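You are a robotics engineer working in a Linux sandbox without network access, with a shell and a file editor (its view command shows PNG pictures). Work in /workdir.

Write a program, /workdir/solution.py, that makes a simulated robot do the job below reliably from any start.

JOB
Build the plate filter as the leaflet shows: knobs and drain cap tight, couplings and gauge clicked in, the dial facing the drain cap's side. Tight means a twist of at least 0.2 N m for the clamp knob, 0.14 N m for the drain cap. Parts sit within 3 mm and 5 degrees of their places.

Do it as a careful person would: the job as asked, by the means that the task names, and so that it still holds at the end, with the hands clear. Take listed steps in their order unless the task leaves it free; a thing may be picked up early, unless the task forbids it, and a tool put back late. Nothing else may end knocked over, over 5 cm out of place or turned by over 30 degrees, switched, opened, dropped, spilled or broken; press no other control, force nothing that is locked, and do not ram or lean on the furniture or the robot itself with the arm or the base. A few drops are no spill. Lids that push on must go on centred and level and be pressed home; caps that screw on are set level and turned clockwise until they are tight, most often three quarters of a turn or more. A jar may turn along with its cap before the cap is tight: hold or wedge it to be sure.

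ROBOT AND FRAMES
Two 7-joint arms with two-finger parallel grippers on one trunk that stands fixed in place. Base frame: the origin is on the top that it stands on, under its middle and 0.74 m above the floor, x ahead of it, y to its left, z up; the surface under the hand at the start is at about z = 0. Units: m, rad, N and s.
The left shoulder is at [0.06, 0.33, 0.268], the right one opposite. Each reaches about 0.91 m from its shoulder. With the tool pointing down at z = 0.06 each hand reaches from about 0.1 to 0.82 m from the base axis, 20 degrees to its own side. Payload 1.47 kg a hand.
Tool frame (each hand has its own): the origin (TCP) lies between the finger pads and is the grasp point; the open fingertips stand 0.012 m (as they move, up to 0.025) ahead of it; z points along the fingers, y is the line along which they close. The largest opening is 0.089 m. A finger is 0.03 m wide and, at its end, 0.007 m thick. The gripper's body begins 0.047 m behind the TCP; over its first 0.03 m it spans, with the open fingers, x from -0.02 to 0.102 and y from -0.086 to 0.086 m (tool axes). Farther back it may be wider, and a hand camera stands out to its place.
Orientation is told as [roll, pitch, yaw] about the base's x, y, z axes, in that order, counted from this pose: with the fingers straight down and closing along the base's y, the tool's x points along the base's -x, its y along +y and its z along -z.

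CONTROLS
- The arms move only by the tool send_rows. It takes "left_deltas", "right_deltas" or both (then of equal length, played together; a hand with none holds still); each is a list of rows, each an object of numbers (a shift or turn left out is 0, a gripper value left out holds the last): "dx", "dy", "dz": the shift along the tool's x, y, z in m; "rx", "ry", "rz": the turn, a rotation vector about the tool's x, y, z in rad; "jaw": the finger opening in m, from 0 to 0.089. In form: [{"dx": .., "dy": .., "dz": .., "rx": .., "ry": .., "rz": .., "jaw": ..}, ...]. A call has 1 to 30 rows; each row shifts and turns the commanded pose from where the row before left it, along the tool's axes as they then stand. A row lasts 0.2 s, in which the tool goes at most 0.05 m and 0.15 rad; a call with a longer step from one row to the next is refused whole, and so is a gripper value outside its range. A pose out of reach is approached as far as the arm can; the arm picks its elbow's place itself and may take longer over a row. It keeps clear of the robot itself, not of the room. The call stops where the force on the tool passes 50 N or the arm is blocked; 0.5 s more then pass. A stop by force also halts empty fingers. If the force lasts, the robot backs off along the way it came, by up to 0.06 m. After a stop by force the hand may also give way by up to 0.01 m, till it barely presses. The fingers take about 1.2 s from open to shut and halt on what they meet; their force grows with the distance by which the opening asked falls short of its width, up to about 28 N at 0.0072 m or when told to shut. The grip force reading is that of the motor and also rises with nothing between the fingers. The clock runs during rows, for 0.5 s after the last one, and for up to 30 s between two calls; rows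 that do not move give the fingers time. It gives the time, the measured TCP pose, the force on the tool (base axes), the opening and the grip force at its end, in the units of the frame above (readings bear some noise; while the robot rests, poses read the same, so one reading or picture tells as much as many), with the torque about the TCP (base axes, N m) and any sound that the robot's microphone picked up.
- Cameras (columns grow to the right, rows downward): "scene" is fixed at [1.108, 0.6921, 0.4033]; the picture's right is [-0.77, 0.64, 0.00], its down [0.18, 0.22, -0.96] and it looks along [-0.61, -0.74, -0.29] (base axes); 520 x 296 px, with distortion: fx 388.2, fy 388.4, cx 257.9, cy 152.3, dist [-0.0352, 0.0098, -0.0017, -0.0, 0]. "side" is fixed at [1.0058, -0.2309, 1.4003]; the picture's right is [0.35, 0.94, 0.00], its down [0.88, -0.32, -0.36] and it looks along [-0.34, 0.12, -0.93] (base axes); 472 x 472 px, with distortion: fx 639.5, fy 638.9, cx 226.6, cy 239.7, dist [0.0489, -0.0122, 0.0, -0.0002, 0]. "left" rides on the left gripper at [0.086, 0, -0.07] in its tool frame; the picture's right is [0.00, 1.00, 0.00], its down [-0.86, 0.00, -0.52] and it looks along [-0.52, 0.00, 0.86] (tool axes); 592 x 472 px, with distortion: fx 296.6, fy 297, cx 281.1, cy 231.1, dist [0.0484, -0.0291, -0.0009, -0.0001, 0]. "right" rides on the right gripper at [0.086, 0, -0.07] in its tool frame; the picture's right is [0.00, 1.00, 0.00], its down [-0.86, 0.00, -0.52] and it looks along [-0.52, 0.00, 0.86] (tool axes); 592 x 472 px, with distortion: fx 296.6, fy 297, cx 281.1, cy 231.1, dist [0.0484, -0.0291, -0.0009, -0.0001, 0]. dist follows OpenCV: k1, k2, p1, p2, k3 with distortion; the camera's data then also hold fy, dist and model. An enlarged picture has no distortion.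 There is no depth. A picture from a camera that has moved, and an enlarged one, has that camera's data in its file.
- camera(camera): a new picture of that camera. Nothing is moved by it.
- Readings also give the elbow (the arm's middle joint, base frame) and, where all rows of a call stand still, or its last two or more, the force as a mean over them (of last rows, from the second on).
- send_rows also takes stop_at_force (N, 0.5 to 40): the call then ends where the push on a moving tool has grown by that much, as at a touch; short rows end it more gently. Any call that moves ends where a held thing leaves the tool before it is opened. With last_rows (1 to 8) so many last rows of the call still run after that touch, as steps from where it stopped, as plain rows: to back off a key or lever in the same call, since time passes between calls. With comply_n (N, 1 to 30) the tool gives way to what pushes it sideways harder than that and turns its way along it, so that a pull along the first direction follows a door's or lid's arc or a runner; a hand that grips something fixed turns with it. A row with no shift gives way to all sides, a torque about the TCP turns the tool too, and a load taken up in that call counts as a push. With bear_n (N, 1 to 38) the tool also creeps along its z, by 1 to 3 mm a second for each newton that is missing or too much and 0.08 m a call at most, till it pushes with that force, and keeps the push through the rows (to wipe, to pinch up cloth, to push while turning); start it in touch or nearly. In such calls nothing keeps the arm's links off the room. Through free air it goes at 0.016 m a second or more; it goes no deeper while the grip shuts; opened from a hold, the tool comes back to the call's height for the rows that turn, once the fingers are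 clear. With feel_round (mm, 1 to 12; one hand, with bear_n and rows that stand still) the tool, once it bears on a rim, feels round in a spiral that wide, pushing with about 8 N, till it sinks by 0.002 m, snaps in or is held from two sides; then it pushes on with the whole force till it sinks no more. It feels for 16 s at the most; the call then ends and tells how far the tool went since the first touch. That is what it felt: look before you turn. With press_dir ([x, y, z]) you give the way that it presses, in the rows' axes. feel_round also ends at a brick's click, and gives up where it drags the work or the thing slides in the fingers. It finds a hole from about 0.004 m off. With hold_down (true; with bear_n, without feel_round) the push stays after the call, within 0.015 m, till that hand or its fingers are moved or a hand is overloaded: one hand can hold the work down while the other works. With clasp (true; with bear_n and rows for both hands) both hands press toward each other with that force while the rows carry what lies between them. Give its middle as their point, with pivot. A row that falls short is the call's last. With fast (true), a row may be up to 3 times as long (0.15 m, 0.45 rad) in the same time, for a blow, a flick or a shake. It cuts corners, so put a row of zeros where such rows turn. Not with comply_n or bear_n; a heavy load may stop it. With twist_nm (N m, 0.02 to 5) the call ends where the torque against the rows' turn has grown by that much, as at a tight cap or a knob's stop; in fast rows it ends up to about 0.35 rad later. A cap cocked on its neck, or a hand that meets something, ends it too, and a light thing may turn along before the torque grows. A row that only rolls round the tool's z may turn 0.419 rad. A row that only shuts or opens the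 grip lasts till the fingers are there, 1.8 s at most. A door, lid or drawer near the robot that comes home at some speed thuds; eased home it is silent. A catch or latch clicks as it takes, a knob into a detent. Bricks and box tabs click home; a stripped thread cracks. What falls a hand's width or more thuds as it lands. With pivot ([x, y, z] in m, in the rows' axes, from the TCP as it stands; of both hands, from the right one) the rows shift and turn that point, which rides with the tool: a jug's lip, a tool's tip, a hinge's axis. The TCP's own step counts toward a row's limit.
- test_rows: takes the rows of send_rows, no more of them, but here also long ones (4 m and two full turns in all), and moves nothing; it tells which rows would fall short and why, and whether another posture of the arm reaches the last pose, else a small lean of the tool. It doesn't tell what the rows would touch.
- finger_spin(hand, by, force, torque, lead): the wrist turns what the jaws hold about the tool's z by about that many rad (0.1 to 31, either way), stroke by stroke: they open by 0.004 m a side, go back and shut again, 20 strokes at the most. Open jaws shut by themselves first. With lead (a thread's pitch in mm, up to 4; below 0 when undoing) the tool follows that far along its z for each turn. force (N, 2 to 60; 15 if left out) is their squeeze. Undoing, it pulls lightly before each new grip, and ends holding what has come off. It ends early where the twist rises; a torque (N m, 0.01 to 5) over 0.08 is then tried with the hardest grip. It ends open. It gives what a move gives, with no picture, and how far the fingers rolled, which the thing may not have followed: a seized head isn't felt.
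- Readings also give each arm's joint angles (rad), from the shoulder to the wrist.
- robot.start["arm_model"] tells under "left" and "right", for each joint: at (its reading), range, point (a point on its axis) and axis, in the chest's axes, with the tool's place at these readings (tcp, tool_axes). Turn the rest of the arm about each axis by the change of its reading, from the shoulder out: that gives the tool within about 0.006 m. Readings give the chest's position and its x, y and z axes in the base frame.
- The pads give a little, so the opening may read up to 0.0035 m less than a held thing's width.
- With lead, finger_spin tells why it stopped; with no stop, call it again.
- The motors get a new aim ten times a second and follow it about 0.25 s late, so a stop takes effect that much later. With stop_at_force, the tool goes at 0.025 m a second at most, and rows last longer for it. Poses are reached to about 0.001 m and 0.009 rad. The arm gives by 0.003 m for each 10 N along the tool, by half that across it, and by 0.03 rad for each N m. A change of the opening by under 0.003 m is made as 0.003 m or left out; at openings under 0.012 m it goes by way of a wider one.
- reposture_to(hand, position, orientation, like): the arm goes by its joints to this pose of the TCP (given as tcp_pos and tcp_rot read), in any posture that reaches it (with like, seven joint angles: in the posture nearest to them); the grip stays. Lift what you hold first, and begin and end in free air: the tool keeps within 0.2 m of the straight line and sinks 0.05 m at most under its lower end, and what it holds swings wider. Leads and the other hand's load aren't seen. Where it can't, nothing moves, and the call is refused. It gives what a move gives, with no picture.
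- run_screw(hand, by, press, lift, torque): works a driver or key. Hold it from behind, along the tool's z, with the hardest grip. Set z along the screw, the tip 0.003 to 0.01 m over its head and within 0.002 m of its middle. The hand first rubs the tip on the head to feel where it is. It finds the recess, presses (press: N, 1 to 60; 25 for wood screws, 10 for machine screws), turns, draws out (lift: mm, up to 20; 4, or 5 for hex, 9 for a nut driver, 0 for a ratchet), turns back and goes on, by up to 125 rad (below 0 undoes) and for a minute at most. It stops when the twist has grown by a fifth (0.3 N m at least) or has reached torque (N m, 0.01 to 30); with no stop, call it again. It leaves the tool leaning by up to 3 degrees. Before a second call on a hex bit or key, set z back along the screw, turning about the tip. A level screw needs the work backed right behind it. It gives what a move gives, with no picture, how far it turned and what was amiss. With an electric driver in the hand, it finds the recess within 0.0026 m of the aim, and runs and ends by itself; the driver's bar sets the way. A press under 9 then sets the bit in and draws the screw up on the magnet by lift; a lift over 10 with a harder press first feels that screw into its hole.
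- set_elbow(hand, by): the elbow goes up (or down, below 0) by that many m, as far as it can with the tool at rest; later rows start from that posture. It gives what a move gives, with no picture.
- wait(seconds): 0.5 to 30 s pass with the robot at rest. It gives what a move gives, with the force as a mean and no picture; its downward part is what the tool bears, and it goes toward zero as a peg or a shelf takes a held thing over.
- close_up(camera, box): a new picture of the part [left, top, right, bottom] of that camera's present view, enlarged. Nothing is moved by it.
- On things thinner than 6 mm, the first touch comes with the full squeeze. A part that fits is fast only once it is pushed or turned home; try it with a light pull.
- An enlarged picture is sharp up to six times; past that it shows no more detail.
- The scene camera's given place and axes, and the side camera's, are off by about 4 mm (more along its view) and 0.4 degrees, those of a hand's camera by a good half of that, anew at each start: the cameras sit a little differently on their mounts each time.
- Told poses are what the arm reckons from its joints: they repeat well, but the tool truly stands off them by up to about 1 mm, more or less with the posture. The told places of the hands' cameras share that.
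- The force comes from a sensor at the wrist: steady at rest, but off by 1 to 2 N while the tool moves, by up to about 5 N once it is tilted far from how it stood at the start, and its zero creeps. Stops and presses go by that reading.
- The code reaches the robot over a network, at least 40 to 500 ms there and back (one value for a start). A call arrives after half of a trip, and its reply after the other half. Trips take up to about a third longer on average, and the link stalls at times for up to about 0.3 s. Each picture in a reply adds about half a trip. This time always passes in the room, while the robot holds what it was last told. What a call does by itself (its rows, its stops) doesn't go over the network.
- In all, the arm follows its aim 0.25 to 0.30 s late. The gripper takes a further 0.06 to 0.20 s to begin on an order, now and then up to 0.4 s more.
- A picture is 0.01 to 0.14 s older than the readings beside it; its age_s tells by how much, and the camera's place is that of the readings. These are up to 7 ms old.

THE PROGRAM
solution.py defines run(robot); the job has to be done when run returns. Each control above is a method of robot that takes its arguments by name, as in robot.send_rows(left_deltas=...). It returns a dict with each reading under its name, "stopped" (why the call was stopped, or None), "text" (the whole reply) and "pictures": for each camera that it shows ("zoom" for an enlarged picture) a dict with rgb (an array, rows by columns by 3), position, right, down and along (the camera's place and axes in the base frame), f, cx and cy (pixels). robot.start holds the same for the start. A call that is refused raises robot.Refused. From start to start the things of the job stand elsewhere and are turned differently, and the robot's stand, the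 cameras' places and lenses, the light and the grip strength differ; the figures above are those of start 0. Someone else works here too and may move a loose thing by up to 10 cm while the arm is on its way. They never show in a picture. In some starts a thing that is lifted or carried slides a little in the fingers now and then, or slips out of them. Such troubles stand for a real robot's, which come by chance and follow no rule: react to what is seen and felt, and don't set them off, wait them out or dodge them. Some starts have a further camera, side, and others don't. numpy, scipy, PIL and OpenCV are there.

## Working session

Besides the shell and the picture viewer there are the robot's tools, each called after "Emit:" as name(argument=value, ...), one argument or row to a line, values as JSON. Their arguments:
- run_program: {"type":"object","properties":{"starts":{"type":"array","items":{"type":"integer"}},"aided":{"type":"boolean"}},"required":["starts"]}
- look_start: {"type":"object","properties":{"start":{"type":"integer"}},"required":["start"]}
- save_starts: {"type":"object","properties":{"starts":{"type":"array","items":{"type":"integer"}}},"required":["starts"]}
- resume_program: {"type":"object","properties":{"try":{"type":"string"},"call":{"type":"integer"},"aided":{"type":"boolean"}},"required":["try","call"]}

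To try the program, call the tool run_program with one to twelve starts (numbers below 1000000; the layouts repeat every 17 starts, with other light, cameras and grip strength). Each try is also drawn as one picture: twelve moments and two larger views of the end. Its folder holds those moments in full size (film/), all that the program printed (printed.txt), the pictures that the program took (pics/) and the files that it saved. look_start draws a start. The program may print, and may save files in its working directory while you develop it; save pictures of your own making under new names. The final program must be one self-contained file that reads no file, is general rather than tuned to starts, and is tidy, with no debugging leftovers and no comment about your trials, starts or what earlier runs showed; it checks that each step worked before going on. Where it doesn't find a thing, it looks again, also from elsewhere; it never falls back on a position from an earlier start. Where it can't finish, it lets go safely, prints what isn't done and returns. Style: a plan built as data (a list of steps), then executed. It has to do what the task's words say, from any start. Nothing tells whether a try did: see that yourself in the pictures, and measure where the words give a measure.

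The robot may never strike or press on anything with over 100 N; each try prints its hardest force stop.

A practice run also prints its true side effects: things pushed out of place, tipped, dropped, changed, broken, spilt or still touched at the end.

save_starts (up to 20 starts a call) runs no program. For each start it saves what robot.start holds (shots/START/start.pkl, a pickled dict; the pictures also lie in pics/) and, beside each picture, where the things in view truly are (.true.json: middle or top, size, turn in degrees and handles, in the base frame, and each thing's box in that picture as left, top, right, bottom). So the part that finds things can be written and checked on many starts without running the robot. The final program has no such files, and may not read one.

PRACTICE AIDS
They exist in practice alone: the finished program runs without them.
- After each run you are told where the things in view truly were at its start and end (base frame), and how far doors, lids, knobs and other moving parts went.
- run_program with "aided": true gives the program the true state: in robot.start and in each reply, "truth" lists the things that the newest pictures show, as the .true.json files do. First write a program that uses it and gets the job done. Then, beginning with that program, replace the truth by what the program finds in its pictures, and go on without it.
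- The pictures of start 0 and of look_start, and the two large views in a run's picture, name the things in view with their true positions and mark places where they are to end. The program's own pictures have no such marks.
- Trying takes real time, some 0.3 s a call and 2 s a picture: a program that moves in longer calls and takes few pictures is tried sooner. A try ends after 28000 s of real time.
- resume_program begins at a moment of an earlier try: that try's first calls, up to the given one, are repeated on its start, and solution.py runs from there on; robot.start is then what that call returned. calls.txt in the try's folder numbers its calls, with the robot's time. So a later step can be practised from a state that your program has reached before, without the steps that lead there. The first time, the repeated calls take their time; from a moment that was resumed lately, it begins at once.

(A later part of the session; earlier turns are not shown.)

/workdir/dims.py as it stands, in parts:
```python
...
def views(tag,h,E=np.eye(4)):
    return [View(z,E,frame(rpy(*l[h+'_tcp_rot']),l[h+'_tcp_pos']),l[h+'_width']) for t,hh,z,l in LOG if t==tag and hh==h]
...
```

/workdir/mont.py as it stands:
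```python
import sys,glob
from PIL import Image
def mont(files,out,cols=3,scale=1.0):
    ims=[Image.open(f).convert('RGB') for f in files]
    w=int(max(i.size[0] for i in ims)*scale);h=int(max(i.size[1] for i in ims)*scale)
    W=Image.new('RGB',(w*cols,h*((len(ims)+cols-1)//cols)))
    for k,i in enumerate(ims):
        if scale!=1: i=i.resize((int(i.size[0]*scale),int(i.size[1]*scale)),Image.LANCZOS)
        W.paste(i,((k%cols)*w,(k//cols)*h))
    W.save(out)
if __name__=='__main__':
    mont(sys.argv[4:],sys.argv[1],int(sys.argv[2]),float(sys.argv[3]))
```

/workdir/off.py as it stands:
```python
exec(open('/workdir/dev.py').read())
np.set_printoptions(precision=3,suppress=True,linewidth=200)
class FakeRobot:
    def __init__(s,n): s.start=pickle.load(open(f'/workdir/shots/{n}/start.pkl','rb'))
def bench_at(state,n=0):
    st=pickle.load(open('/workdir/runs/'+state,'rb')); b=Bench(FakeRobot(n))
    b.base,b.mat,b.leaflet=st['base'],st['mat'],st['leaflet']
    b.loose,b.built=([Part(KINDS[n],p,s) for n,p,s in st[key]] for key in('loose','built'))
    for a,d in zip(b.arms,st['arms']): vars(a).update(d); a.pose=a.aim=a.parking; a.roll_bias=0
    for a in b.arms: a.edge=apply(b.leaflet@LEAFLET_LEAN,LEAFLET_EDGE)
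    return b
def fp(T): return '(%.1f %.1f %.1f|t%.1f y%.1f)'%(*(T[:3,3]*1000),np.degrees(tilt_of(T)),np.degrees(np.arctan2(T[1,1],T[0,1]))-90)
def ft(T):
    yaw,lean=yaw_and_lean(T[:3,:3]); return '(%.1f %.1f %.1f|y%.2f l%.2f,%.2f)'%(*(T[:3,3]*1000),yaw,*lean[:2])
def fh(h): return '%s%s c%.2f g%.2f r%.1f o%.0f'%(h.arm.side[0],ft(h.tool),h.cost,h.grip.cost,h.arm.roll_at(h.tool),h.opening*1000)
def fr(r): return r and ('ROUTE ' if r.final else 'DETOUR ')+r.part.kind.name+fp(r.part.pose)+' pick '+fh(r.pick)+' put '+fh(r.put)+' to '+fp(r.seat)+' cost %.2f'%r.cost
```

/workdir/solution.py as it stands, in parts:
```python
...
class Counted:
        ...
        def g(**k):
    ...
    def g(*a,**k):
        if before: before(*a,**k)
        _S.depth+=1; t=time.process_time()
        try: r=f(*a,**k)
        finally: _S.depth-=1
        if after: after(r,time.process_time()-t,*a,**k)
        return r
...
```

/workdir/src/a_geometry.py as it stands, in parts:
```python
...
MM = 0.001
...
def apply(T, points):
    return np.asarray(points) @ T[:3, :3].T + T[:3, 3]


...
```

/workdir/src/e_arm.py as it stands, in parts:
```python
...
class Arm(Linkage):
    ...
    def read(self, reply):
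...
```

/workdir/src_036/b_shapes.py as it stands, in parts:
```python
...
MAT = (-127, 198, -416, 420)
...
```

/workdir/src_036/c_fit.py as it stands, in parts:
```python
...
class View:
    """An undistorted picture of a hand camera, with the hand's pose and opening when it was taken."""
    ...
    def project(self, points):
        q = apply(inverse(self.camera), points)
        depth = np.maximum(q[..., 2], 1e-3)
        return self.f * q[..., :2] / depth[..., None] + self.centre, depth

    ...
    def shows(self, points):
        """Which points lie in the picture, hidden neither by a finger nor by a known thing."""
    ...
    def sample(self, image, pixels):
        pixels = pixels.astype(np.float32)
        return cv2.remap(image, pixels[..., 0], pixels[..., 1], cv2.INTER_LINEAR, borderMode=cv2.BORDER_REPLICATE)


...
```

```bash
cd /workdir && grep -E "mount|calibrate" runs/037_start33/dbg.txt | cut -c1-160; echo; awk '/STEP 4 /,/STEP 5 /' runs/037_start33/dbg.txt | cut -c1-170 | head -40; for d in runs/037_start*; do echo $d $(grep "examine.*pad" $d/dbg.txt | grep -o "|t[0-9.]*" | tr -d '|t' | tr '\n' ' '); done; grep -n "def levelled" -A10 src/*.py; grep -h -m1 "stops so far" runs/037_start{27,20}/dbg.txt | cut -c1-300
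```

```text
  46    50   52  calibrate 0.63 (500.9 19.8 6.6|t0.0 y0.0) d [ 3.3 -0.4 -1.4] rot [-0.   0.  -0.3]
  46    50   52  calibrate 0.63 (500.9 19.8 6.6|t0.0 y0.0) d [ 3.3 -0.4 -1.4] rot [-0.   0.   0.4]
  46    50   52  calibrate 0.63 (500.9 19.8 6.6|t0.0 y0.0) d [ 3.3 -0.4 -1.4] rot [-0.  0. -1.]
  46    50   52  calibrate 0.63 (500.9 19.8 6.6|t0.0 y0.0) d [ 0.8 -0.4 -1.4] rot [-0.   0.  -0.3]
  46    50   52  calibrate 0.63 (500.9 19.8 6.6|t0.0 y0.0) d [ 5.8 -0.4 -1.4] rot [-0.   0.  -0.3]
  46    50   52 mount [-0.8 -1.5 -1.6] [0.16 0.17 0.34] [1.4304 1.3426 1.3441]
 111   117  120  calibrate 0.77 (500.0 20.5 7.2|t0.1 y0.0) d [-0.9  0.7 -0.8] rot [ 0.1 -0.  -0. ]
 111   117  121  calibrate 0.77 (500.0 20.5 7.2|t0.1 y0.0) d [-0.8  0.7 -0.8] rot [ 0.1 -0.   0.7]
 111   117  121  calibrate 0.77 (500.0 20.5 7.2|t0.1 y0.0) d [-0.9  0.7 -0.8] rot [ 0.1 -0.  -0.7]
 111   117  121  calibrate 0.77 (500.0 20.5 7.2|t0.1 y0.0) d [-3.3  0.7 -0.8] rot [ 0.1 -0.  -0. ]
 111   117  121  calibrate 0.77 (500.0 20.5 7.2|t0.1 y0.0) d [ 1.6  0.7 -0.8] rot [ 0.1 -0.  -0. ]
 111   117  121 mount [ 1.8 -0.4  2.1] [-0.03 -0.08  0.23] [1.3294 1.2288 1.2255]
 908  1161 1502 send14 {'twist_nm': 0.34} l(500.6 -21.6 160.7|y-1.179 l-0.004,0.003) r0.46 q3 0.2 g108 F[ 1.3 -1.3  1. ] T-0.11 w27.7 ['stopped in row 10 (left 
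 916  1173 1519 send14 {'twist_nm': 0.48} l(500.8 62.3 161.3|y0.030 l-0.000,0.002) r-0.58 q3 0.0 g111 F[1.1 0.5 1.7] T-0.33 w26.2 ['stopped in row 3 (left hand)
 926  1185 1538 send14 {'twist_nm': 0.39} l(500.9 -21.4 161.5|y0.508 l0.000,-0.001) r-1.20 q3 0.0 g113 F[ 1.5 -0.3  0.8] T-0.27 w26.2 ['stopped in row 4 (left h
1026  1348 1826 send12 {'twist_nm': 0.26} l(574.2 20.5 59.1|y0.007 l-0.005,0.211) r-0.50 q3 0.1 g84 F[-0.4  1.   0.9] T-0.22 w25.8 ['stopped in row 7 (left hand
1030  1354 1836 send12 {'twist_nm': 0.25} l(571.9 23.6 59.5|y0.540 l-0.103,0.182) r-0.92 q3 0.0 g89 F[-0.1 -0.1  1.2] T-0.25 w25.8 ['stopped in row 3 (left hand

 282   315  387 === STEP 4 layer 2: coarse pad in its plate
 282   315  387 ROUTE coarse pad (646.2 330.1 18.0|t5.2 y2.4) pick l(644.3 331.5 42.9|y-1.820 l-0.053,-0.074) c0.10 r1.7 o61 put l(500.2 20.3 87.3|y-1.048 l-0.000,-0.000)
 293   330  397 REPOSTURE swivel_for l [0.08, 0.64, 0.01, 1.04, -0.19, 1.7, -0.69] off like 0.01 
 297   334  401 examine coarse pad 0.54 (645.0 330.7 15.7|t4.6 y-1.9) d [-1.   0.1 -2.3] nv 2
 297   334  401 examine coarse pad 0.54 (645.0 330.7 15.8|t4.9 y6.2) d [-0.  -0.   0.3] nv 2
 297   334  401 polished coarse pad 0.54 (645.0 330.7 15.7|t4.6 y-1.9) cpu0.1
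 297   334  402 ROUTE coarse pad (645.0 330.7 16.0|t4.6 y-1.9) pick l(644.7 328.7 40.9|y-0.109 l0.079,-0.011) c0.10 r-0.1 o61 put l(500.2 20.3 87.3|y-1.048 l-0.000,-0.000
 301   342  407 send9 {'stop_at_force': 4.5} l(644.9 328.9 40.9|y-0.107 l0.076,-0.010) r0.04 q3 -0.1 g82 F[0.  0.4 1. ] T0.0 w60.8 
 302   343  409 send1  l(644.8 328.5 40.0|y-0.109 l0.082,-0.008) r0.04 q3 -0.1 g82 F[0.  0.3 0.6] T-0.01 w42.6 ['stopped in row 1 (left hand): the held thing left the too
 302   343  409 TROUBLE Trouble('the fingers missed the coarse pad')
 304   345  412 ROUTE coarse pad (645.0 330.7 16.0|t4.6 y-1.9) pick l(644.7 328.7 40.9|y1.200 l0.079,-0.011) c0.10 r-1.3 o61 put l(500.2 20.3 87.3|y-1.048 l-0.000,-0.000)
 312   352  418 examine coarse pad 0.53 (647.2 334.3 14.6|t2.9 y-1.5) d [ 2.2  3.7 -1.4] nv 2
 312   352  418 examine coarse pad 0.53 (647.2 334.3 14.6|t2.9 y-0.7) d [ 0.1  0.1 -0.2] nv 2
 312   352  418 polished coarse pad 0.53 (647.2 334.3 14.6|t2.9 y-1.5) cpu0.1
 312   352  418 ROUTE coarse pad (647.2 334.3 16.0|t2.9 y-1.5) pick l(646.7 333.2 41.0|y-0.472 l0.046,-0.022) c0.10 r0.5 o61 put l(500.2 20.3 87.3|y-1.048 l-0.000,-0.000)
 318   360  425 send9 {'stop_at_force': 4.5} l(646.5 333.6 40.0|y-0.472 l0.055,-0.020) r0.41 q3 0.0 g78 F[0.  0.5 0.9] T0.0 w61.2 
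 319   362  427 send1  l(646.5 333.3 40.0|y-0.474 l0.051,-0.018) r0.41 q3 0.0 g78 F[0.2 0.6 0.9] T-0.01 w45.2 
 324   368  434 check_load 0.57 (499.1 20.2 81.0|t1.0 y14.8) d [-0.4  0.4 -0.2] rot [-0.   0.8  0. ]
 324   368  434 check_load 0.72 (498.8 20.5 80.4|t2.5 y15.1) d [-0.5  0.5 -0.5] rot [-0.7  2.1  0.2]
 324   368  434 check_load 0.73 (499.0 20.2 80.8|t2.5 y14.8) d [-2.4  3.8 -0.6] rot [ 8.9  7.6 -0.3]
 324   368  434 check_load 0.49 (498.4 20.7 78.8|t6.0 y15.3) d [ 1.3 -3.3 -2.4] rot [-5.1 -2.4  0.5]
 324   368  434 check_load 0.63 (498.8 20.3 80.5|t2.3 y15.1) d [-2.4  3.7 -0.3] rot [-0.6  1.9  0.2]
 324   368  434 check_load 0.72 (499.1 20.0 81.0|t2.5 y14.8) d [-4.3  7.1 -0.3] rot [ 8.7  7.5 -0.4]
 324   368  434 check_load 0.57 (498.9 20.1 79.3|t6.3 y16.1) d [-0.2 -0.4 -1.9] rot [-5.4 -1.6  1.5]
 324   368  434 check_load 0.71 (498.6 20.8 80.1|t2.6 y15.2) d [ 1.3 -2.8 -0.8] rot [-0.5  2.2  0.4]
 324   368  434 check_load 0.73 (498.9 20.3 80.6|t2.4 y14.9) d [-0.4  0.4 -0.7] rot [ 9.   7.6 -0.2]
 324   368  434 check_load 0.65 (498.0 21.5 79.2|t2.7 y15.6) d [ 2.8 -5.8 -2.1] rot [-9.4 -3.4  0.9]
 325   368  435 check_base 0.72 (500.8 20.1 6.7|t0.0 y0.1) d [ 0.6 -0.3 -1.3] rot [-0.   0.   0.1]
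 334   374  444 settled [-0.38  0.52  0.28] 0.0034 q3 0.27
 335   377  448 send8 {'stop_at_force': 3.5} l(500.6 19.2 86.5|y-1.053 l0.020,-0.035) r0.29 q3 0.3 g98 F[-0.6  0.8  1.9] T-0.02 w45.2 ['stopped in row 8 (left hand): FORC
 340   382  453 sight coarse pad 0.60 (501.3 18.9 62.3|t2.3 y13.6) d [ 0.4 -0.9  0.3] nv 1
 348   389  460 sight coarse pad 0.51 (500.3 19.4 59.9|t1.8 y18.2) d [-0.6 -0.4 -2.1] nv 2
 348   389  460 === STEP 5 layer 3: feed plate on the rods
runs/037_start18 0.2 0.1 0.4 0.3 0.2 0.2 0.5 0.2 0.3 0.2
runs/037_start19 0.2 0.3 0.5 0.6 0.2 0.3 0.6 0.7 0.3 0.3 0.1 0.1 0.3 0.3
runs/037_start20 0.3 0.3 0.4 0.4 0.4 0.3 0.4 0.4 0.4 0.4
runs/037_start23 0.2 0.2 0.6 0.6 0.3 0.3 0.9 0.9 0.4 0.5
runs/037_start24 0.4 0.3 0.2 0.2 0.1 0.1 0.2 0.2 0.2 0.2
runs/037_start26 0.4 0.4 0.4 0.4 0.3 0.3 0.5 0.5 0.3 0.3
runs/037_start27 0.6 0.5 0.5 0.5 0.2 0.5 0.3 0.1 0.4 0.3
runs/037_start28 0.4 0.5 0.7 0.6 0.8 0.5 0.4 0.7 0.2 0.3
runs/037_start29 0.5 0.7 0.8 0.8 0.4 0.4 0.5 0.3 0.4 0.2 0.1 0.1
runs/037_start30 0.7 0.9 0.4 0.4 0.4 0.3 0.1 0.1 0.2 0.2
runs/037_start31 0.5 0.6 0.3 0.5 0.3 0.2 0.5 0.7 0.1 0.8
runs/037_start33 0.9 0.9 4.6 4.9 2.9 2.9 1.0 1.1 5.0 5.1 2.5 2.4 0.5 0.6 1.1 1.1
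src/d_search.py:173:def levelled(pose):
src/d_search.py-174-    """A pose that is upright but for the error of measuring, made quite upright."""
src/d_search.py-175-    return frame(swing(pose[:3, 2], Z) @ pose[:3, :3], pose[:3, 3]) if angle_between(pose[:3, 2], Z) < 0.035 else pose
src/d_search.py-176-
src/d_search.py-177-
src/d_search.py-178-def recognise(kind, place, views, level, reach):
src/d_search.py-179-    """The best fit of a kind of part about a place, as a Part."""
src/d_search.py-180-    views = [v for v in views if v.shows(place + 0.012 * np.array([X, Y, -X, -Y])).sum() >= 3]
src/d_search.py-181-    views = sorted(views, key=lambda v: np.linalg.norm(v.project(place)[0] - np.array(v.rgb.shape[1::-1]) / 2))[:3]
src/d_search.py-182-    if not views:
src/d_search.py-183-        return Part(kind, frame(p=place))
 935  1651 2286  send1  r(566.2 -143.9 83.3|y-0.868 l-0.000,-0.006) r1.15 q3 -0.2 g56 F[-1.3  0.2  1.3] T-0.01 w11.9 ['heard: snap', 'stops so far: 1, the hardest at 50 N', 'stopped in row 1 (right hand): the force on the tool passed its limit at 50 N (the readings are from after the stop)']
 992  1393 1946  send1  r(566.1 -41.4 83.3|y-0.713 l-0.001,-0.002) r1.09 q3 -0.3 g43 F[-1.4 -0.9  2.4] T0.0 w11.5 ['heard: snap', 'stops so far: 1, the hardest at 50 N', 'stopped in row 1 (right hand): the force on the tool passed its limit at 50 N (the readings are from after the stop)']
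```

```bash
cd /workdir && ls runs/037_start33/fits | grep -E "^(0297|0312|0470|0563|0578)"; python mont.py v/m.png 2 0.7 $(ls runs/037_start33/fits/{0297,0470,0563}*examine* | awk 'NR%2==1' | head -3) $(ls runs/037_start20/fits/1076*examine* | head -1)
```

```text
0297_examinecoarse_pad_54.jpg
0312_examinecoarse_pad_53.jpg
0470_examinefine_pad_61.jpg
0470_examinefine_pad_62.jpg
0563_examinefine_pad_76.jpg
0563_examinefine_pad_77.jpg
0578_examinefine_pad_72.jpg
0578_examinefine_pad_73.jpg
```

View /workdir/v/m.png

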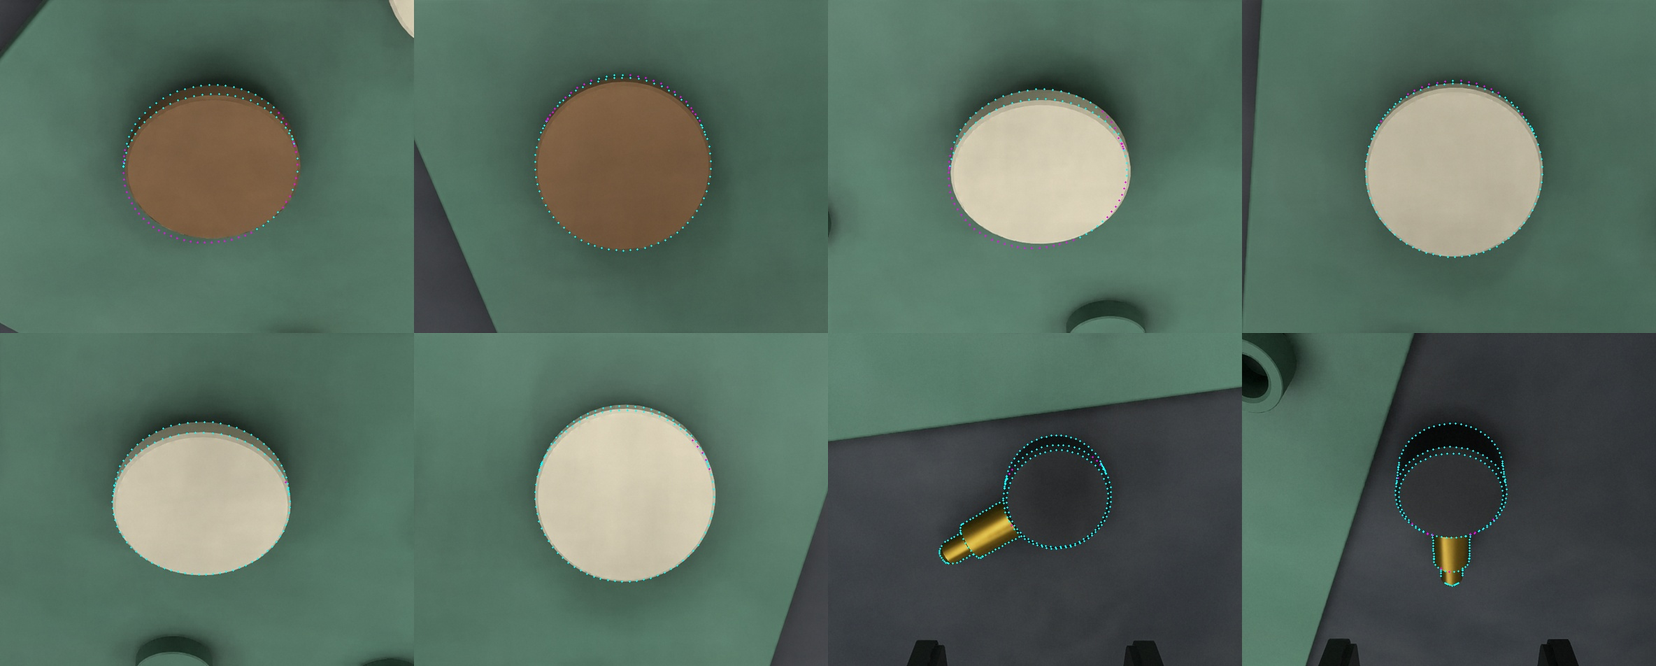

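```bash
cd /workdir && for d in runs/03[67]_start*; do echo $d $(grep " calibrate " $d/dbg.txt | awk 'NR==1||NR==6{print $5,$6,$7,$8}' | tr '\n' ' ') $(grep " mount " $d/dbg.txt | cut -c22- | sed 's/\[[^]]*\]$//'); done; cat src/c_fit.py
```

```text
runs/036_start0 0.70 (499.7 -80.8 6.6|t0.1 0.74 (499.6 -80.0 6.9|t0.1 [0.3 2.1 4.5] [ 0.01 -0.07 0.04] [-0.3 1.5 -0.6] [-0.07 -0.23 -0.07]
runs/036_start10 0.74 (500.0 -79.7 7.4|t0.1 0.69 (500.1 -80.6 6.6|t0.1 [0.8 1.5 0.3] [-0.07 0.16 -0.11] [0.7 0.1 5.6] [ 0.17 -0.25 -0. ]
runs/036_start11 0.69 (500.3 -79.4 6.7|t0.1 0.80 (500.2 -81.3 6.4|t0.0 [ 0.4 -0.7 2.6] [ 0.04 -0.12 0.08] [ 0.1 0.3 -1.3] [ 0.14 -0.29 -0.01]
runs/036_start12 0.55 (500.2 120.1 7.0|t0.0 0.79 (500.2 118.5 7.1|t0.1 [2.7 0.8 1.7] [-0.3 0.31 -0.24] [-1.5 -0.5 -0.1] [ 0.03 -0.11 0.22]
runs/036_start13 0.65 (498.3 -80.4 7.2|t0.1 0.70 (498.7 -80.5 6.9|t0.0 [-0.2 1.4 -2. ] [ 0.13 -0.12 -0.07] [ 0.2 -0.5 1.4] [-0.22 0.25 0.12]
runs/036_start14 0.57 (498.7 -80.6 5.6|t0.0 0.62 (500.5 -78.8 5.9|t0.2 [2. 1.1 1.4] [ 0. -0.01 0.27] [-3.5 -0.7 -1. ] [-0.25 0.27 -0.27]
runs/036_start15 0.76 (500.7 19.1 8.1|t0.1 0.73 (501.5 19.5 6.6|t0.1 [ 0.7 0.7 -4.1] [-0.03 0.31 0.05] [-0.7 1.4 1.7] [-0.01 -0.15 -0.12]
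runs/036_start16 0.65 (500.1 18.8 6.0|t0.1 0.72 (500.1 18.8 7.3|t0.1 [0.9 2.1 1.9] [-0.1 -0.14 0.05] [-1.1 1. 3.2] [-0.17 -0.27 -0. ]
runs/036_start4 0.70 (499.3 -79.9 6.4|t0.1 0.64 (500.7 -80.4 6.0|t0.1 [ 0.2 3.9 -0.3] [0.02 0.19 0.05] [ 1.4 -2.2 -2.1] [-0.19 0.18 -0.18]
runs/036_start5 0.72 (500.6 -80.5 6.6|t0.1 0.75 (500.3 -80.0 6.9|t0.1 [-0.5 -2.5 1.1] [ 0.09 -0.1 -0.09] [0.8 0.6 2.7] [-0.21 0.14 -0.01]
runs/036_start7 0.73 (500.5 -80.1 7.6|t0.0 0.75 (500.1 -79.8 6.1|t0.1 [ 1.6 -1.6 -3. ] [-0.09 -0.02 -0.1 ] [ 2. 1.6 -4.7] [-0.05 -0.02 -0.17]
runs/036_start8 0.75 (500.4 19.7 8.0|t0.1 0.78 (501.5 19.5 7.3|t0.1 [ 1.5 -0.4 -2.5] [-0.2 0.06 -0.16] [ 0.7 -1.3 2. ] [-0.17 -0.21 0.01]
runs/037_start18 0.74 (500.7 -30.0 7.5|t0.1 0.66 (500.5 -28.1 6.6|t0.3 [ 0. -2.2 -4.9] [-0.01 0.01 0.01] [ 0.5 -1.3 -1. ] [-0.32 0.17 -0.31]
runs/037_start19 0.75 (450.8 19.7 8.6|t0.1 0.80 (450.8 20.1 7.0|t0.1 [ 0.4 0.6 -0. ] [-0.01 0.11 0.08] [ 0.4 0.8 -5.4] [-0.07 0.15 -0.01]
runs/037_start20 0.74 (500.4 20.0 7.8|t0.1 0.76 (501.2 20.1 7.4|t0.1 [ 0.3 -2.3 -0.5] [-0.14 -0.22 0. ] [ 0.7 1.4 -1.1] [-0.02 -0.03 0.15]
runs/037_start23 0.75 (500.0 -81.0 7.5|t0.1 0.62 (501.0 -80.5 5.2|t0.2 [-1.1 -1.9 -0.7] [-0.21 0.1 -0.16] [-3.3 -0.7 4.5] [-0.05 0.14 0.24]
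runs/037_start24 0.73 (500.3 -80.2 5.9|t0.0 0.75 (499.4 -80.7 7.5|t0.0 [-0.4 1.4 0.9] [-0.09 -0.24 0.22] [-0.8 1.2 0.9] [-0.14 -0. -0.44]
runs/037_start26 0.73 (500.1 -80.4 7.1|t0.1 0.74 (500.7 -80.6 6.6|t0.1 [ 2.3 -1.6 -4.1] [ 0.03 0.12 -0.07] [-1.7 0.5 1.6] [ 0.13 -0.2 -0.27]
runs/037_start27 0.75 (500.2 -79.8 7.5|t0.1 0.77 (500.6 -80.8 6.7|t0.1 [0.6 1.2 1.4] [ 0.07 -0.08 -0.21] [ 2.4 -0.1 -2.8] [-0.03 0.02 0.33]
runs/037_start28 0.68 (499.6 -80.4 7.5|t0.0 0.76 (499.9 -81.3 6.5|t0.0 [-2.1 1.7 1.1] [-0.17 0.12 -0.19] [ 0.1 -0.2 -2.9] [-0.03 0.19 -0.44]
runs/037_start29 0.76 (499.5 120.2 7.6|t0.1 0.77 (500.2 119.5 7.0|t0.0 [-1.1 0.3 1.1] [-0.26 0.07 -0.18] [-2.2 1.5 4.3] [-0.09 -0.09 -0.1 ]
runs/037_start30 0.74 (500.0 -79.4 6.7|t0.1 0.78 (499.4 -79.7 7.4|t0.1 [ 0.6 -0.7 5.3] [-0.09 -0.07 0.11] [ 0. 0.5 -0.8] [0.05 0.06 0.15]
runs/037_start31 0.74 (500.4 -81.2 7.6|t0.1 0.76 (499.2 -80.1 7.0|t0.1 [ 0.6 2.4 -4.8] [-0.04 0.04 -0.09] [ 0.2 0.6 -2.2] [ 0.03 0.14 -0.04]
runs/037_start33 0.63 (500.9 19.8 6.6|t0.0 0.77 (500.0 20.5 7.2|t0.1 [-0.8 -1.5 -1.6] [0.16 0.17 0.34] [ 1.8 -0.4 2.1] [-0.03 -0.08 0.23]


# ---------------------------------------------------------------- fitting shapes to pictures

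def fingertip(opening):
    """How far the fingertips stand ahead of the TCP at this opening."""
    return float(np.sqrt(0.0547 ** 2 - (opening / 2 - 0.0095) ** 2)) - 0.0294


def finger_boxes(opening):
    """The fingers and their links as (middle, half size) in the tool frame."""
    tip, w = fingertip(opening), opening / 2
    spans = [((-0.015, w, tip - 0.04), (0.015, w + 0.007, tip)),
             ((-0.009, w, tip - 0.04), (0.009, w + 0.013, tip - 0.007)),
             ((-0.014, w, -0.05), (0.014, w + 0.02, tip - 0.035)),
             ((-0.007, w, -0.08), (0.007, w + 0.046, tip - 0.05))]
    return [((np.add(lo, hi) / 2) * (1, side, 1), np.subtract(hi, lo) / 2) for lo, hi in spans for side in (-1, 1)]


def camera_pose(picture):
    axes = np.column_stack([picture["right"], picture["down"], picture["along"]])
    return frame(Rotation.from_matrix(axes).as_matrix(), picture["position"])


class View:
    """An undistorted picture of a hand camera, with the hand's pose and opening when it was taken."""

    def __init__(self, picture, mount_error, tool, opening, gains=1.0):
        self.rgb = np.asarray(picture["rgb"])
        self.f, self.centre = picture["f"], np.array([picture["cx"], picture["cy"]])
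        self.told = camera_pose(picture)
        self.camera = self.told @ mount_error
        self.tool, self.opening = tool, opening
        self.tones = cv2.GaussianBlur(np.sqrt(self.rgb.astype(np.float32) + 4), (0, 0), 0.9)
        self.in_the_way, self.gains, self.labels, self.maps = [], gains, None, None

    @property
    def eye(self):
        return self.camera[:3, 3]

    def project(self, points):
        q = apply(inverse(self.camera), points)
        depth = np.maximum(q[..., 2], 1e-3)
        return self.f * q[..., :2] / depth[..., None] + self.centre, depth

    def on_level(self, pixels, height):
        """Where the rays of these pixels meet a level plane."""
        q = (np.asarray(pixels, float) - self.centre) / self.f
        rays = np.concatenate([q, np.ones_like(q[..., :1])], axis=-1) @ self.camera[:3, :3].T
        return self.eye + rays * ((height - self.eye[2]) / np.minimum(rays[..., 2:], -1e-3))

    def shows(self, points):
        """Which points lie in the picture, hidden neither by a finger nor by a known thing."""
        pixels, _ = self.project(points)
        seen = np.all((pixels > 3) & (pixels < np.array(self.rgb.shape[1::-1]) - 4), axis=1)
        to_tool = inverse(self.tool)
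        eye = apply(to_tool, self.eye)
        rays = apply(to_tool, points) - eye + 1e-9
        for middle, half in finger_boxes(self.opening + 2 * MM):
            half = half + (MM, 0, MM)
            a, b = (middle - half - eye) / rays, (middle + half - eye) / rays
            near, far = np.minimum(a, b).max(axis=1), np.maximum(a, b).min(axis=1)
            seen &= ~((near < far) & (near < 1))
        for shape, pose in self.in_the_way:
            q, e = apply(inverse(pose), points), apply(inverse(pose), self.eye)
            way = unit(e - q)
            nearest = np.maximum(np.sum((shape.middle - q) * way, axis=1), 0)
            close = seen & (np.linalg.norm(q + way * nearest[:, None] - shape.middle, axis=1) < shape.reach)
            steps = np.maximum(nearest[close, None] + np.arange(-shape.reach, shape.reach, 4 * MM), 2.5 * MM)
            seen[close] = np.all(shape.distance(q[close, None] + way[close, None] * steps[..., None]) > 0.3 * MM, axis=1)
        return seen

    def sample(self, image, pixels):
        pixels = pixels.astype(np.float32)
        return cv2.remap(image, pixels[..., 0], pixels[..., 1], cv2.INTER_LINEAR, borderMode=cv2.BORDER_REPLICATE)


class EdgeMatch:
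    """A shape's visible edge points in one view, each with the picture's edges found across it."""

    PEAKS = 5

    def __init__(self, shape, pose, view, reach):
        self.view = view
        eye = apply(inverse(pose), view.eye)
        points, tangents = shape.edges_from(eye)
        keep = view.shows(apply(pose, points))
        keep[keep] = ~shape.hides(points[keep], eye)
        self.points = points[keep]
        self.count = len(self.points)
        if not self.count:
            return
        pixels, depth = view.project(apply(pose, self.points))
        along = unit(view.project(apply(pose, self.points + 1e-4 * tangents[keep]))[0] - pixels)
        self.normals = along[:, ::-1] * (1, -1)
        self.pixel_size = depth / view.f
        half = int(np.clip(reach / np.median(self.pixel_size), 5, 70))
        across = pixels[:, None] + np.arange(-half, half + 1)[None, :, None] * self.normals[:, None]
        profile = sum(view.sample(view.tones, across + k * along[:, None]) for k in (-2, -1, 0, 1, 2)) / 5
        slope = np.linalg.norm(profile[:, 2:] - profile[:, :-2], axis=2) / 2
        a, b, c = slope[:, :-2], slope[:, 1:-1], slope[:, 2:]
        peaks = np.where((b >= a) & (b > c), b, 0)
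        best = np.argsort(-peaks, axis=1)[:, :self.PEAKS]
        a, b, c, peaks = (np.take_along_axis(m, best, 1) for m in (a, b, c, peaks))
        offsets = best + 2 - half + np.clip((a - c) / np.minimum(2 * (a - 2 * b + c), -1e-6), -0.5, 0.5)
        self.found = np.sum(pixels * self.normals, axis=1)[:, None] + offsets
        self.strength = peaks ** 2 / (peaks ** 2 + 0.25 ** 2) * (0.6 + 0.4 * peaks / (peaks.max(1, keepdims=True) + 1e-6))

    def pull(self, pose, scale):
        """Per point: how far off the picture's edge is (m), how sure that is, and the way it is measured."""
        world = apply(pose, self.points)
        pixels, _ = self.view.project(world)
        gaps = (self.found - np.sum(pixels * self.normals, axis=1)[:, None]) * self.pixel_size[:, None]
        scale = np.maximum(scale, 0.8 * self.pixel_size)[:, None]
        votes = self.strength * np.exp(-0.5 * (gaps / scale) ** 2)
        total = votes.sum(axis=1)
        slant = -np.sum(self.normals * (pixels - self.view.centre), axis=1) / self.view.f
        way = np.column_stack([self.normals, slant]) @ self.view.camera[:3, :3].T
        return np.sum(votes * gaps, axis=1) / (total + 1e-9), total / (total + 0.2), votes.max(axis=1), world, way


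COARSE = (3 * MM, 1.6 * MM, 0.8 * MM, 0.4 * MM, 0.25 * MM)
FINE = COARSE[1:]


def fit(shape, pose, views, slack, scales=COARSE, axes=np.eye(3), calibrate=False):
    """Move a shape's pose till its edges lie on those of the pictures. Gives the pose and a score, 0 to 1.

    slack holds how far the first guess may be off: three shifts and three turns along the axes given.
    With calibrate, the views' common camera mounting is corrected as well.
    """
    slack = np.concatenate([slack, [4 * MM] * 3, [0.008] * 3] if calibrate else [slack])
    basis = np.kron(np.eye(len(slack) // 3), axes)
    prior, gone, score = basis @ np.diag(slack ** -2.0) @ basis.T, np.zeros(len(slack)), 0.0
    for scale in np.maximum(scales, shape.rough):
        matches = [m for m in (EdgeMatch(shape, pose, v, 3 * scale) for v in views) if m.count]
        if sum(m.count for m in matches) < 15:
            return pose, 0.0
        for _ in range(5):
            middle = apply(pose, shape.middle)
            normal, push, support = prior, -prior @ gone, []
            for m in matches:
                gap, weight, vote, world, way = m.pull(pose, scale)
                J = [way, np.cross(world - middle, way)]
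                if calibrate:
                    camera = m.view.camera[:3, :3]
                    J += [-way @ camera, -np.cross(world - m.view.eye, way) @ camera]
                J = np.hstack(J)
                weight = weight / (2.5 * scale) ** 2
                normal = normal + J.T @ (J * weight[:, None])
                push = push + J.T @ (gap * weight)
                support.append(vote)
            step = np.linalg.solve(normal, push)
            gone += step
            R = turn(step[3:6])
            pose = frame(R, middle + step[:3] - R @ middle) @ pose
            if calibrate:
                for view in views:
                    view.camera = view.camera @ frame(turn(step[9:]), step[6:9])
            score = float(np.concatenate(support).mean())
    return pose, score
```

```bash
cd /workdir && awk '/STEP 1 /,/TROUBLE/' runs/037_start19/dbg.txt | cut -c1-170 | grep -v polished | tail -22; sed -n 150,215p src/d_search.py; for d in runs/037_start*; do echo $d $(grep -E "sight.*pad" $d/dbg.txt | grep -o "d \[[^]]*\]" | tr -d 'd' | tr '\n' ' '); done
```

```text
 136   173  242 send9 {'stop_at_force': 4.5} r(485.3 -170.7 37.5|y1.569 l0.000,0.002) r-1.38 q3 -0.4 g48 F[0.  0.1 0.1] T0.0 w70.7 
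 137   175  246 send1  r(485.3 -170.6 37.9|y1.569 l0.000,0.002) r-1.38 q3 -0.4 g48 F[-0.2  0.   0.2] T0.0 w55.9 
 142   181  254 check_load 0.80 (451.5 21.1 141.3|t0.1 y0.5) d [1.  0.4 0.3] rot [-0.1 -0.   0.6]
 143   181  255 check_base 0.80 (450.8 20.3 7.2|t0.0 y-0.1) d [-0.   0.1 -0.8] rot [ 0.   0.  -0.1]
 152   189  264 settled [ 0.28 -0.41  0.66] 0.0064 q3 -0.31
 153   196  273 send30 {'stop_at_force': 3.5} r(449.3 18.8 73.0|y1.561 l-0.002,0.010) r-0.94 q3 -0.3 g55 F[ 0.1  0.1 -0.3] T0.0 w55.9 
 155   200  280 send5 {'stop_at_force': 3.5} r(449.6 19.5 61.0|y1.561 l-0.002,0.009) r-0.95 q3 -0.3 g53 F[-0.2 -0.2  0.5] T0.0 w55.9 ['stopped in row 5 (right hand): FORC
 160   205  285 sight feed plate 0.80 (450.2 20.4 38.5|t0.7 y-0.1) d [ 0.5 -0.1  0.4] nv 1
 160   205  285 === STEP 2 layer 1: coarse pad in its plate
 160   205  285 ROUTE coarse pad (515.9 170.1 17.4|t1.2 y-0.6) pick l(515.9 169.6 42.4|y-0.552 l0.021,-0.002) c0.08 r0.0 o61 put l(450.8 20.3 73.3|y-1.572 l-0.000,-0.000)
 171   219  296 examine coarse pad 0.74 (515.9 169.4 17.9|t0.2 y0.3) d [-0.  -0.6  0.4] nv 2
 171   219  297 examine coarse pad 0.74 (515.9 169.4 17.9|t0.3 y1.6) d [ 0.1 -0.1  0.1] nv 2
 171   219  297 ROUTE coarse pad (515.9 169.4 16.0|t0.0 y1.6) pick l(515.9 169.4 41.0|y-1.309 l0.000,0.000) c0.08 r1.1 o61 put l(450.8 20.3 73.3|y-1.572 l-0.000,-0.000) c
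 177   227  302 send9 {'stop_at_force': 4.5} l(515.7 169.0 40.9|y-1.311 l-0.001,0.003) r1.20 q3 -0.5 g45 F[ 0.3  0.4 -0.1] T0.01 w60.9 
 178   229  305 send1  l(515.6 169.0 41.0|y-1.311 l-0.001,0.003) r1.20 q3 -0.5 g45 F[0.  0.5 0.2] T0.01 w45.6 
 183   235  312 check_load 0.67 (450.5 20.5 69.0|t0.9 y-14.8) d [-0.3  0.5  1.1] rot [0.9 0.1 0. ]
 184   235  313 check_base 0.71 (450.8 19.3 8.4|t0.1 y0.0) d [-0.  -1.   0.4] rot [-0.  -0.1  0.1]
 190   240  322 settled [ 0.15  0.17 -0.15] 0.0034 q3 -0.40
 191   243  325 send8 {'stop_at_force': 3.5} l(450.9 18.4 74.0|y-1.571 l-0.017,-0.000) r1.05 q3 -0.4 g51 F[0.6 0.1 0.6] T0.02 w45.6 ['stopped in row 8 (left hand): FORCE'
 196   249  331 sight coarse pad 0.86 (450.9 17.9 49.4|t0.1 y-17.6) d [ 0.1 -0.8 -0.5] nv 1
 204   258  338 sight coarse pad 0.78 (450.6 18.6 48.1|t0.5 y-15.5) d [-0.2 -0.1 -1.7] nv 2
 204   258  338 TROUBLE Trouble('the coarse pad did not stay in its seat')

def measure(kind, guess, views, scales=COARSE, slack=LOOSE):
    """A Part fitted to the pictures from a guess at its pose, scored by its edges and its colour."""
    pose, score = fit(kind.shape, guess, views, slack, scales)
    colour_hidden = kind.family == "gauge" and abs(pose[2, 2]) > 0.8
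    share = 1.0 if colour_hidden else colour_share(kind, pose, views) / 0.6
    return Part(kind, right_way_round(kind, pose, views), score * min(1.0, share))


def polished(part, views):
    """The best fit close about a part's pose: a shadow or a highlight may have drawn the first one aside."""
    for _ in range(2):
        about = frame(p=part.middle)
        guesses = [raised(part.pose, side * 3 * MM) for side in (-1, 1)]
        guesses += [spun(about, side * 0.13) @ inverse(about) @ part.pose for side in (-1, 1) if part.kind.family != "pad"]
        guesses += [spun(part.pose, side * 0.4) for side in (-1, 1) if part.kind.family == "gauge"]
        best = max((measure(part.kind, guess, views, FINE) for guess in guesses), key=lambda p: p.score)
        if best.score < part.score + 0.02:
            break
        part = best
    return part


def levelled(pose):
    """A pose that is upright but for the error of measuring, made quite upright."""
    return frame(swing(pose[:3, 2], Z) @ pose[:3, :3], pose[:3, 3]) if angle_between(pose[:3, 2], Z) < 0.035 else pose


def recognise(kind, place, views, level, reach):
    """The best fit of a kind of part about a place, as a Part."""
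    views = [v for v in views if v.shows(place + 0.012 * np.array([X, Y, -X, -Y])).sum() >= 3]
    views = sorted(views, key=lambda v: np.linalg.norm(v.project(place)[0] - np.array(v.rgb.shape[1::-1]) / 2))[:3]
    if not views:
        return Part(kind, frame(p=place))
    shifts = shift_grid(reach, np.array([-8, -2, 3, 8]) * MM if len(views) > 1 else [0])
    guesses = sorted((sweep(kind.shape, resting(kind, R, place, level), views, shifts) for R in rests(kind)), key=lambda g: -g[0])
    part = max((measure(kind, guess, views, COARSE[1:4]) for _, guess in guesses[:4]), key=lambda p: p.score)
    return polished(part, views) if 0.3 < part.score < 0.7 else part


def overlap(a, b):
    """Whether two parts would take up the same room."""
    return any(p.kind.shape.distance(apply(inverse(p.pose), q.middle)) < 5 * MM for p, q in ((a, b), (b, a)))


def find_parts(views, kinds, base, leaflet, known, least):
    """Search the pictures for loose parts of these kinds, best first, leaving out what is known."""
    level, found = base[2, 3], []
    for kind in kinds:
        places = [(p, floor) for floor in (level, level + BASE_TOP * MM) for names in kind.cues for v in views
                  for p in patches(v, names, kind.blob, floor + 0.012)]
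        tried = []
        for place, floor in places:
            x, y, _ = apply(inverse(base), place) / MM
            in_the_air = floor > level and BASE.distance(np.array([x, y, 10]) * MM) > 0
            off_bench = not (MAT[0] - 150 < x < MAT[1] + 55 and MAT[2] - 70 < y < MAT[3] + 80)
            behind = leaflet is not None and np.all(np.abs(apply(inverse(leaflet), place)[:2] + (0.2, 0)) < (0.2, 0.215))
            on_port = kind.family == "coupling" and np.hypot(x - PORT_X, abs(y) - PORT_SPAN) < 16
            if in_the_air or off_bench or behind or on_port or any(flat_distance(place, p) < 0.008 for p in tried):
                continue
            if any(p.score > 0.6 and p.kind.shape.distance(apply(inverse(p.pose), place)) < 2 * MM
                   for p in (*known, *found) if kind.family != "head" or p.kind.family != "plate" or p in known):
                continue
            tried.append(place)
            part = recognise(kind, place, views, floor, 0.02 if kind.family in ("head", "knob") else 0.012)
            if part.score > least and BASE.distance(apply(inverse(base), part.middle)) > 2 * MM:
runs/037_start18 [-0.2 -0.6 -0.3] [ 0.1 0.4 -2.2] [ 0.2 1.1 -0.8] [ 0. 1.1 -0.8] [ 0.5 0.1 -0.3] [-1.4 -0.1 -0.1]
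runs/037_start19 [ 0.1 -0.8 -0.5] [-0.2 -0.1 -1.7] [1. 0.5 0.1] [ 0.1 0.9 -0.4] [-0.4 0.2 -2.9] [-0. -0.8 -0.5] [ 0.1 -0. -2.6] [-0.1 -0.6 -0.5] [-0.3 -0.4 -2.2] [-0.1 -1.1 -0.7] [ 0. -0.6 -1.6]
runs/037_start20 [-0.1 -0.5 -0.3] [ 0.4 0.5 -0.5] [-0.5 -0. -0.3] [-0.1 -0.7 -0.6] [ 0.4 -0.7 -0.4]
runs/037_start23 [ 0.5 -0.3 -0.4] [ 0.3 0.2 -2.1] [ 0.4 0.5 -0.4] [-0.6 1.1 -0.6] [ 0.4 0.9 -0.6] [-0.1 0.5 -0.2]
runs/037_start24 [-0.6 -0.5 -0.1] [-0.1 -0. 0.1] [-0. -0.3 -0.6] [-0.9 -0.1 -0.1] [-0.3 -0.4 -0.1]
runs/037_start26 [ 0.5 -1.2 -0.8] [-0.1 0.1 0.1] [ 0.3 -0.2 -0.4] [-0.1 -0.3 -0.2] [ 0.3 -0.8 -0.5]
runs/037_start27 [-0.1 -0.5 -0.9] [-0.2 -0.2 -0.2] [-0.4 -0.2 -0.1] [ 0.2 0.1 -0.7] [-0.1 -0.1 -0.2]
runs/037_start28 [ 0.1 -0.6 -0.3] [ 0. -0.1 0. ] [-0. -0.3 -0.4] [-0.3 -0.1 -0.3] [-0. -0.5 -0.5]
runs/037_start29 [ 0.5 -0.1 -0.2] [ 0.6 0.5 -2.3] [-0.4 0.1 0.9] [-0.3 0.3 -2. ] [-0.1 -0.3 -0.4] [ 0.1 0.4 -0.9] [-0.6 -0.1 -0.8]
runs/037_start30 [-0.4 0.8 -0.6] [0.1 0.1 0.5] [-0.5 -0.3 -0.4] [-0.4 0.5 -0.3] [-0. -0.2 -0.4]
runs/037_start31 [-1.1 1.2 -0.7] [-0.2 -0.5 -0.2] [-0.1 0.3 -2.1] [ 0.2 -0.6 -0.4] [ 0.1 0.1 -2.7] [ 0.4 -1.1 -0.4] [-0.2 -0.4 -2.4] [ 0.3 -1.1 -0.6] [-0.1 -0.2 -3.3]
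runs/037_start33 [0.1 0.2 0.1] [ 0.4 -0.9 0.3] [-0.6 -0.4 -2.1] [-0.3 0.2 -0.4] [-0.6 -0.3 -0.3] [-0.6 -0.3 0. ]
```

```bash
cd /workdir && cat t1.py | head -20; ls runs/037_start20/*.pkl | grep stock; cat > e1.py <<'EOF'
exec(open('/workdir/off.py').read())
for s,f in((20,None),(26,None),(29,None)):
    f=sorted(glob.glob(f'runs/037_start{s}/stock*.pkl'))[0]
    vs,base,leaf=pickle.load(open(f,'rb')); views=[]
    for d in vs:
        v=View.__new__(View); vars(v).update(d); v.tones=cv2.GaussianBlur(np.sqrt(v.rgb.astype(np.float32)+4),(0,0),0.9); views.append(v)
    out=[]
    for name,pts,n in(('x0',[(MAT[0],y,0) for y in range(-400,400,10)],X),('x1',[(MAT[1],y,0) for y in range(-400,400,10)],X),('y0',[(x,MAT[2],0) for x in range(-110,180,10)],Y),('y1',[(x,MAT[3],0) for x in range(-110,180,10)],Y)):
        offs=[]
        for v in views:
            P=apply(base,np.array(pts)*MM); P=P[v.shows(P)]
            for p in P:
                t=np.arange(-12,12,0.25); line=p+t[:,None]*MM*(base[:3,:3]@n)
                px,_=v.project(line)
                if not np.all((px>2)&(px<np.array(v.rgb.shape[1::-1])-3)): continue
                pr=v.sample(v.tones,px[None])[0]; g=np.linalg.norm(np.diff(pr,axis=0),axis=1)
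                offs.append(t[g.argmax()]+0.125)
        out.append('%s n%d %s'%(name,len(offs),np.percentile(offs,[15,50,85]).round(1) if offs else ''))
    print(s,out)
EOF
python e1.py
```

```text
exec(open('dev.py').read())
np.set_printoptions(precision=3,suppress=True)
for f in sys.argv[1:]:
    V,base,lf=load_stock(f); n=int(f.split('start')[1].split('/')[0])
    t=time.time();P=find_parts(V,KINDS.values(),base,lf,(),0.42);print(f,'%.1fs'%(time.time()-t))
    compare(P,truth(n%17),verbose=len(sys.argv)<4)
runs/037_start20/stock0130.pkl
runs/037_start20/stock1103.pkl
runs/037_start20/stock1147.pkl
20 ['x0 n183 [-3.4 -2.9 -2.4]', 'x1 n184 [-1.   1.1  1.6]', 'y0 n40 [-3.7 -3.4 -3.1]', 'y1 n39 [-1.1 -0.9 -0.6]']
26 ['x0 n172 [-2.9 -2.1 -1.6]', 'x1 n175 [0.6 1.1 1.4]', 'y0 n39 [-3.9 -3.6 -3.4]', 'y1 n78 [-0.6 -0.4 -0.1]']
29 ['x0 n181 [-4.1 -3.4 -2.1]', 'x1 n181 [-0.1  0.6  1.6]', 'y0 n39 [-4.1 -3.9 -3.4]', 'y1 n39 [-0.4 -0.1  0.1]']
```

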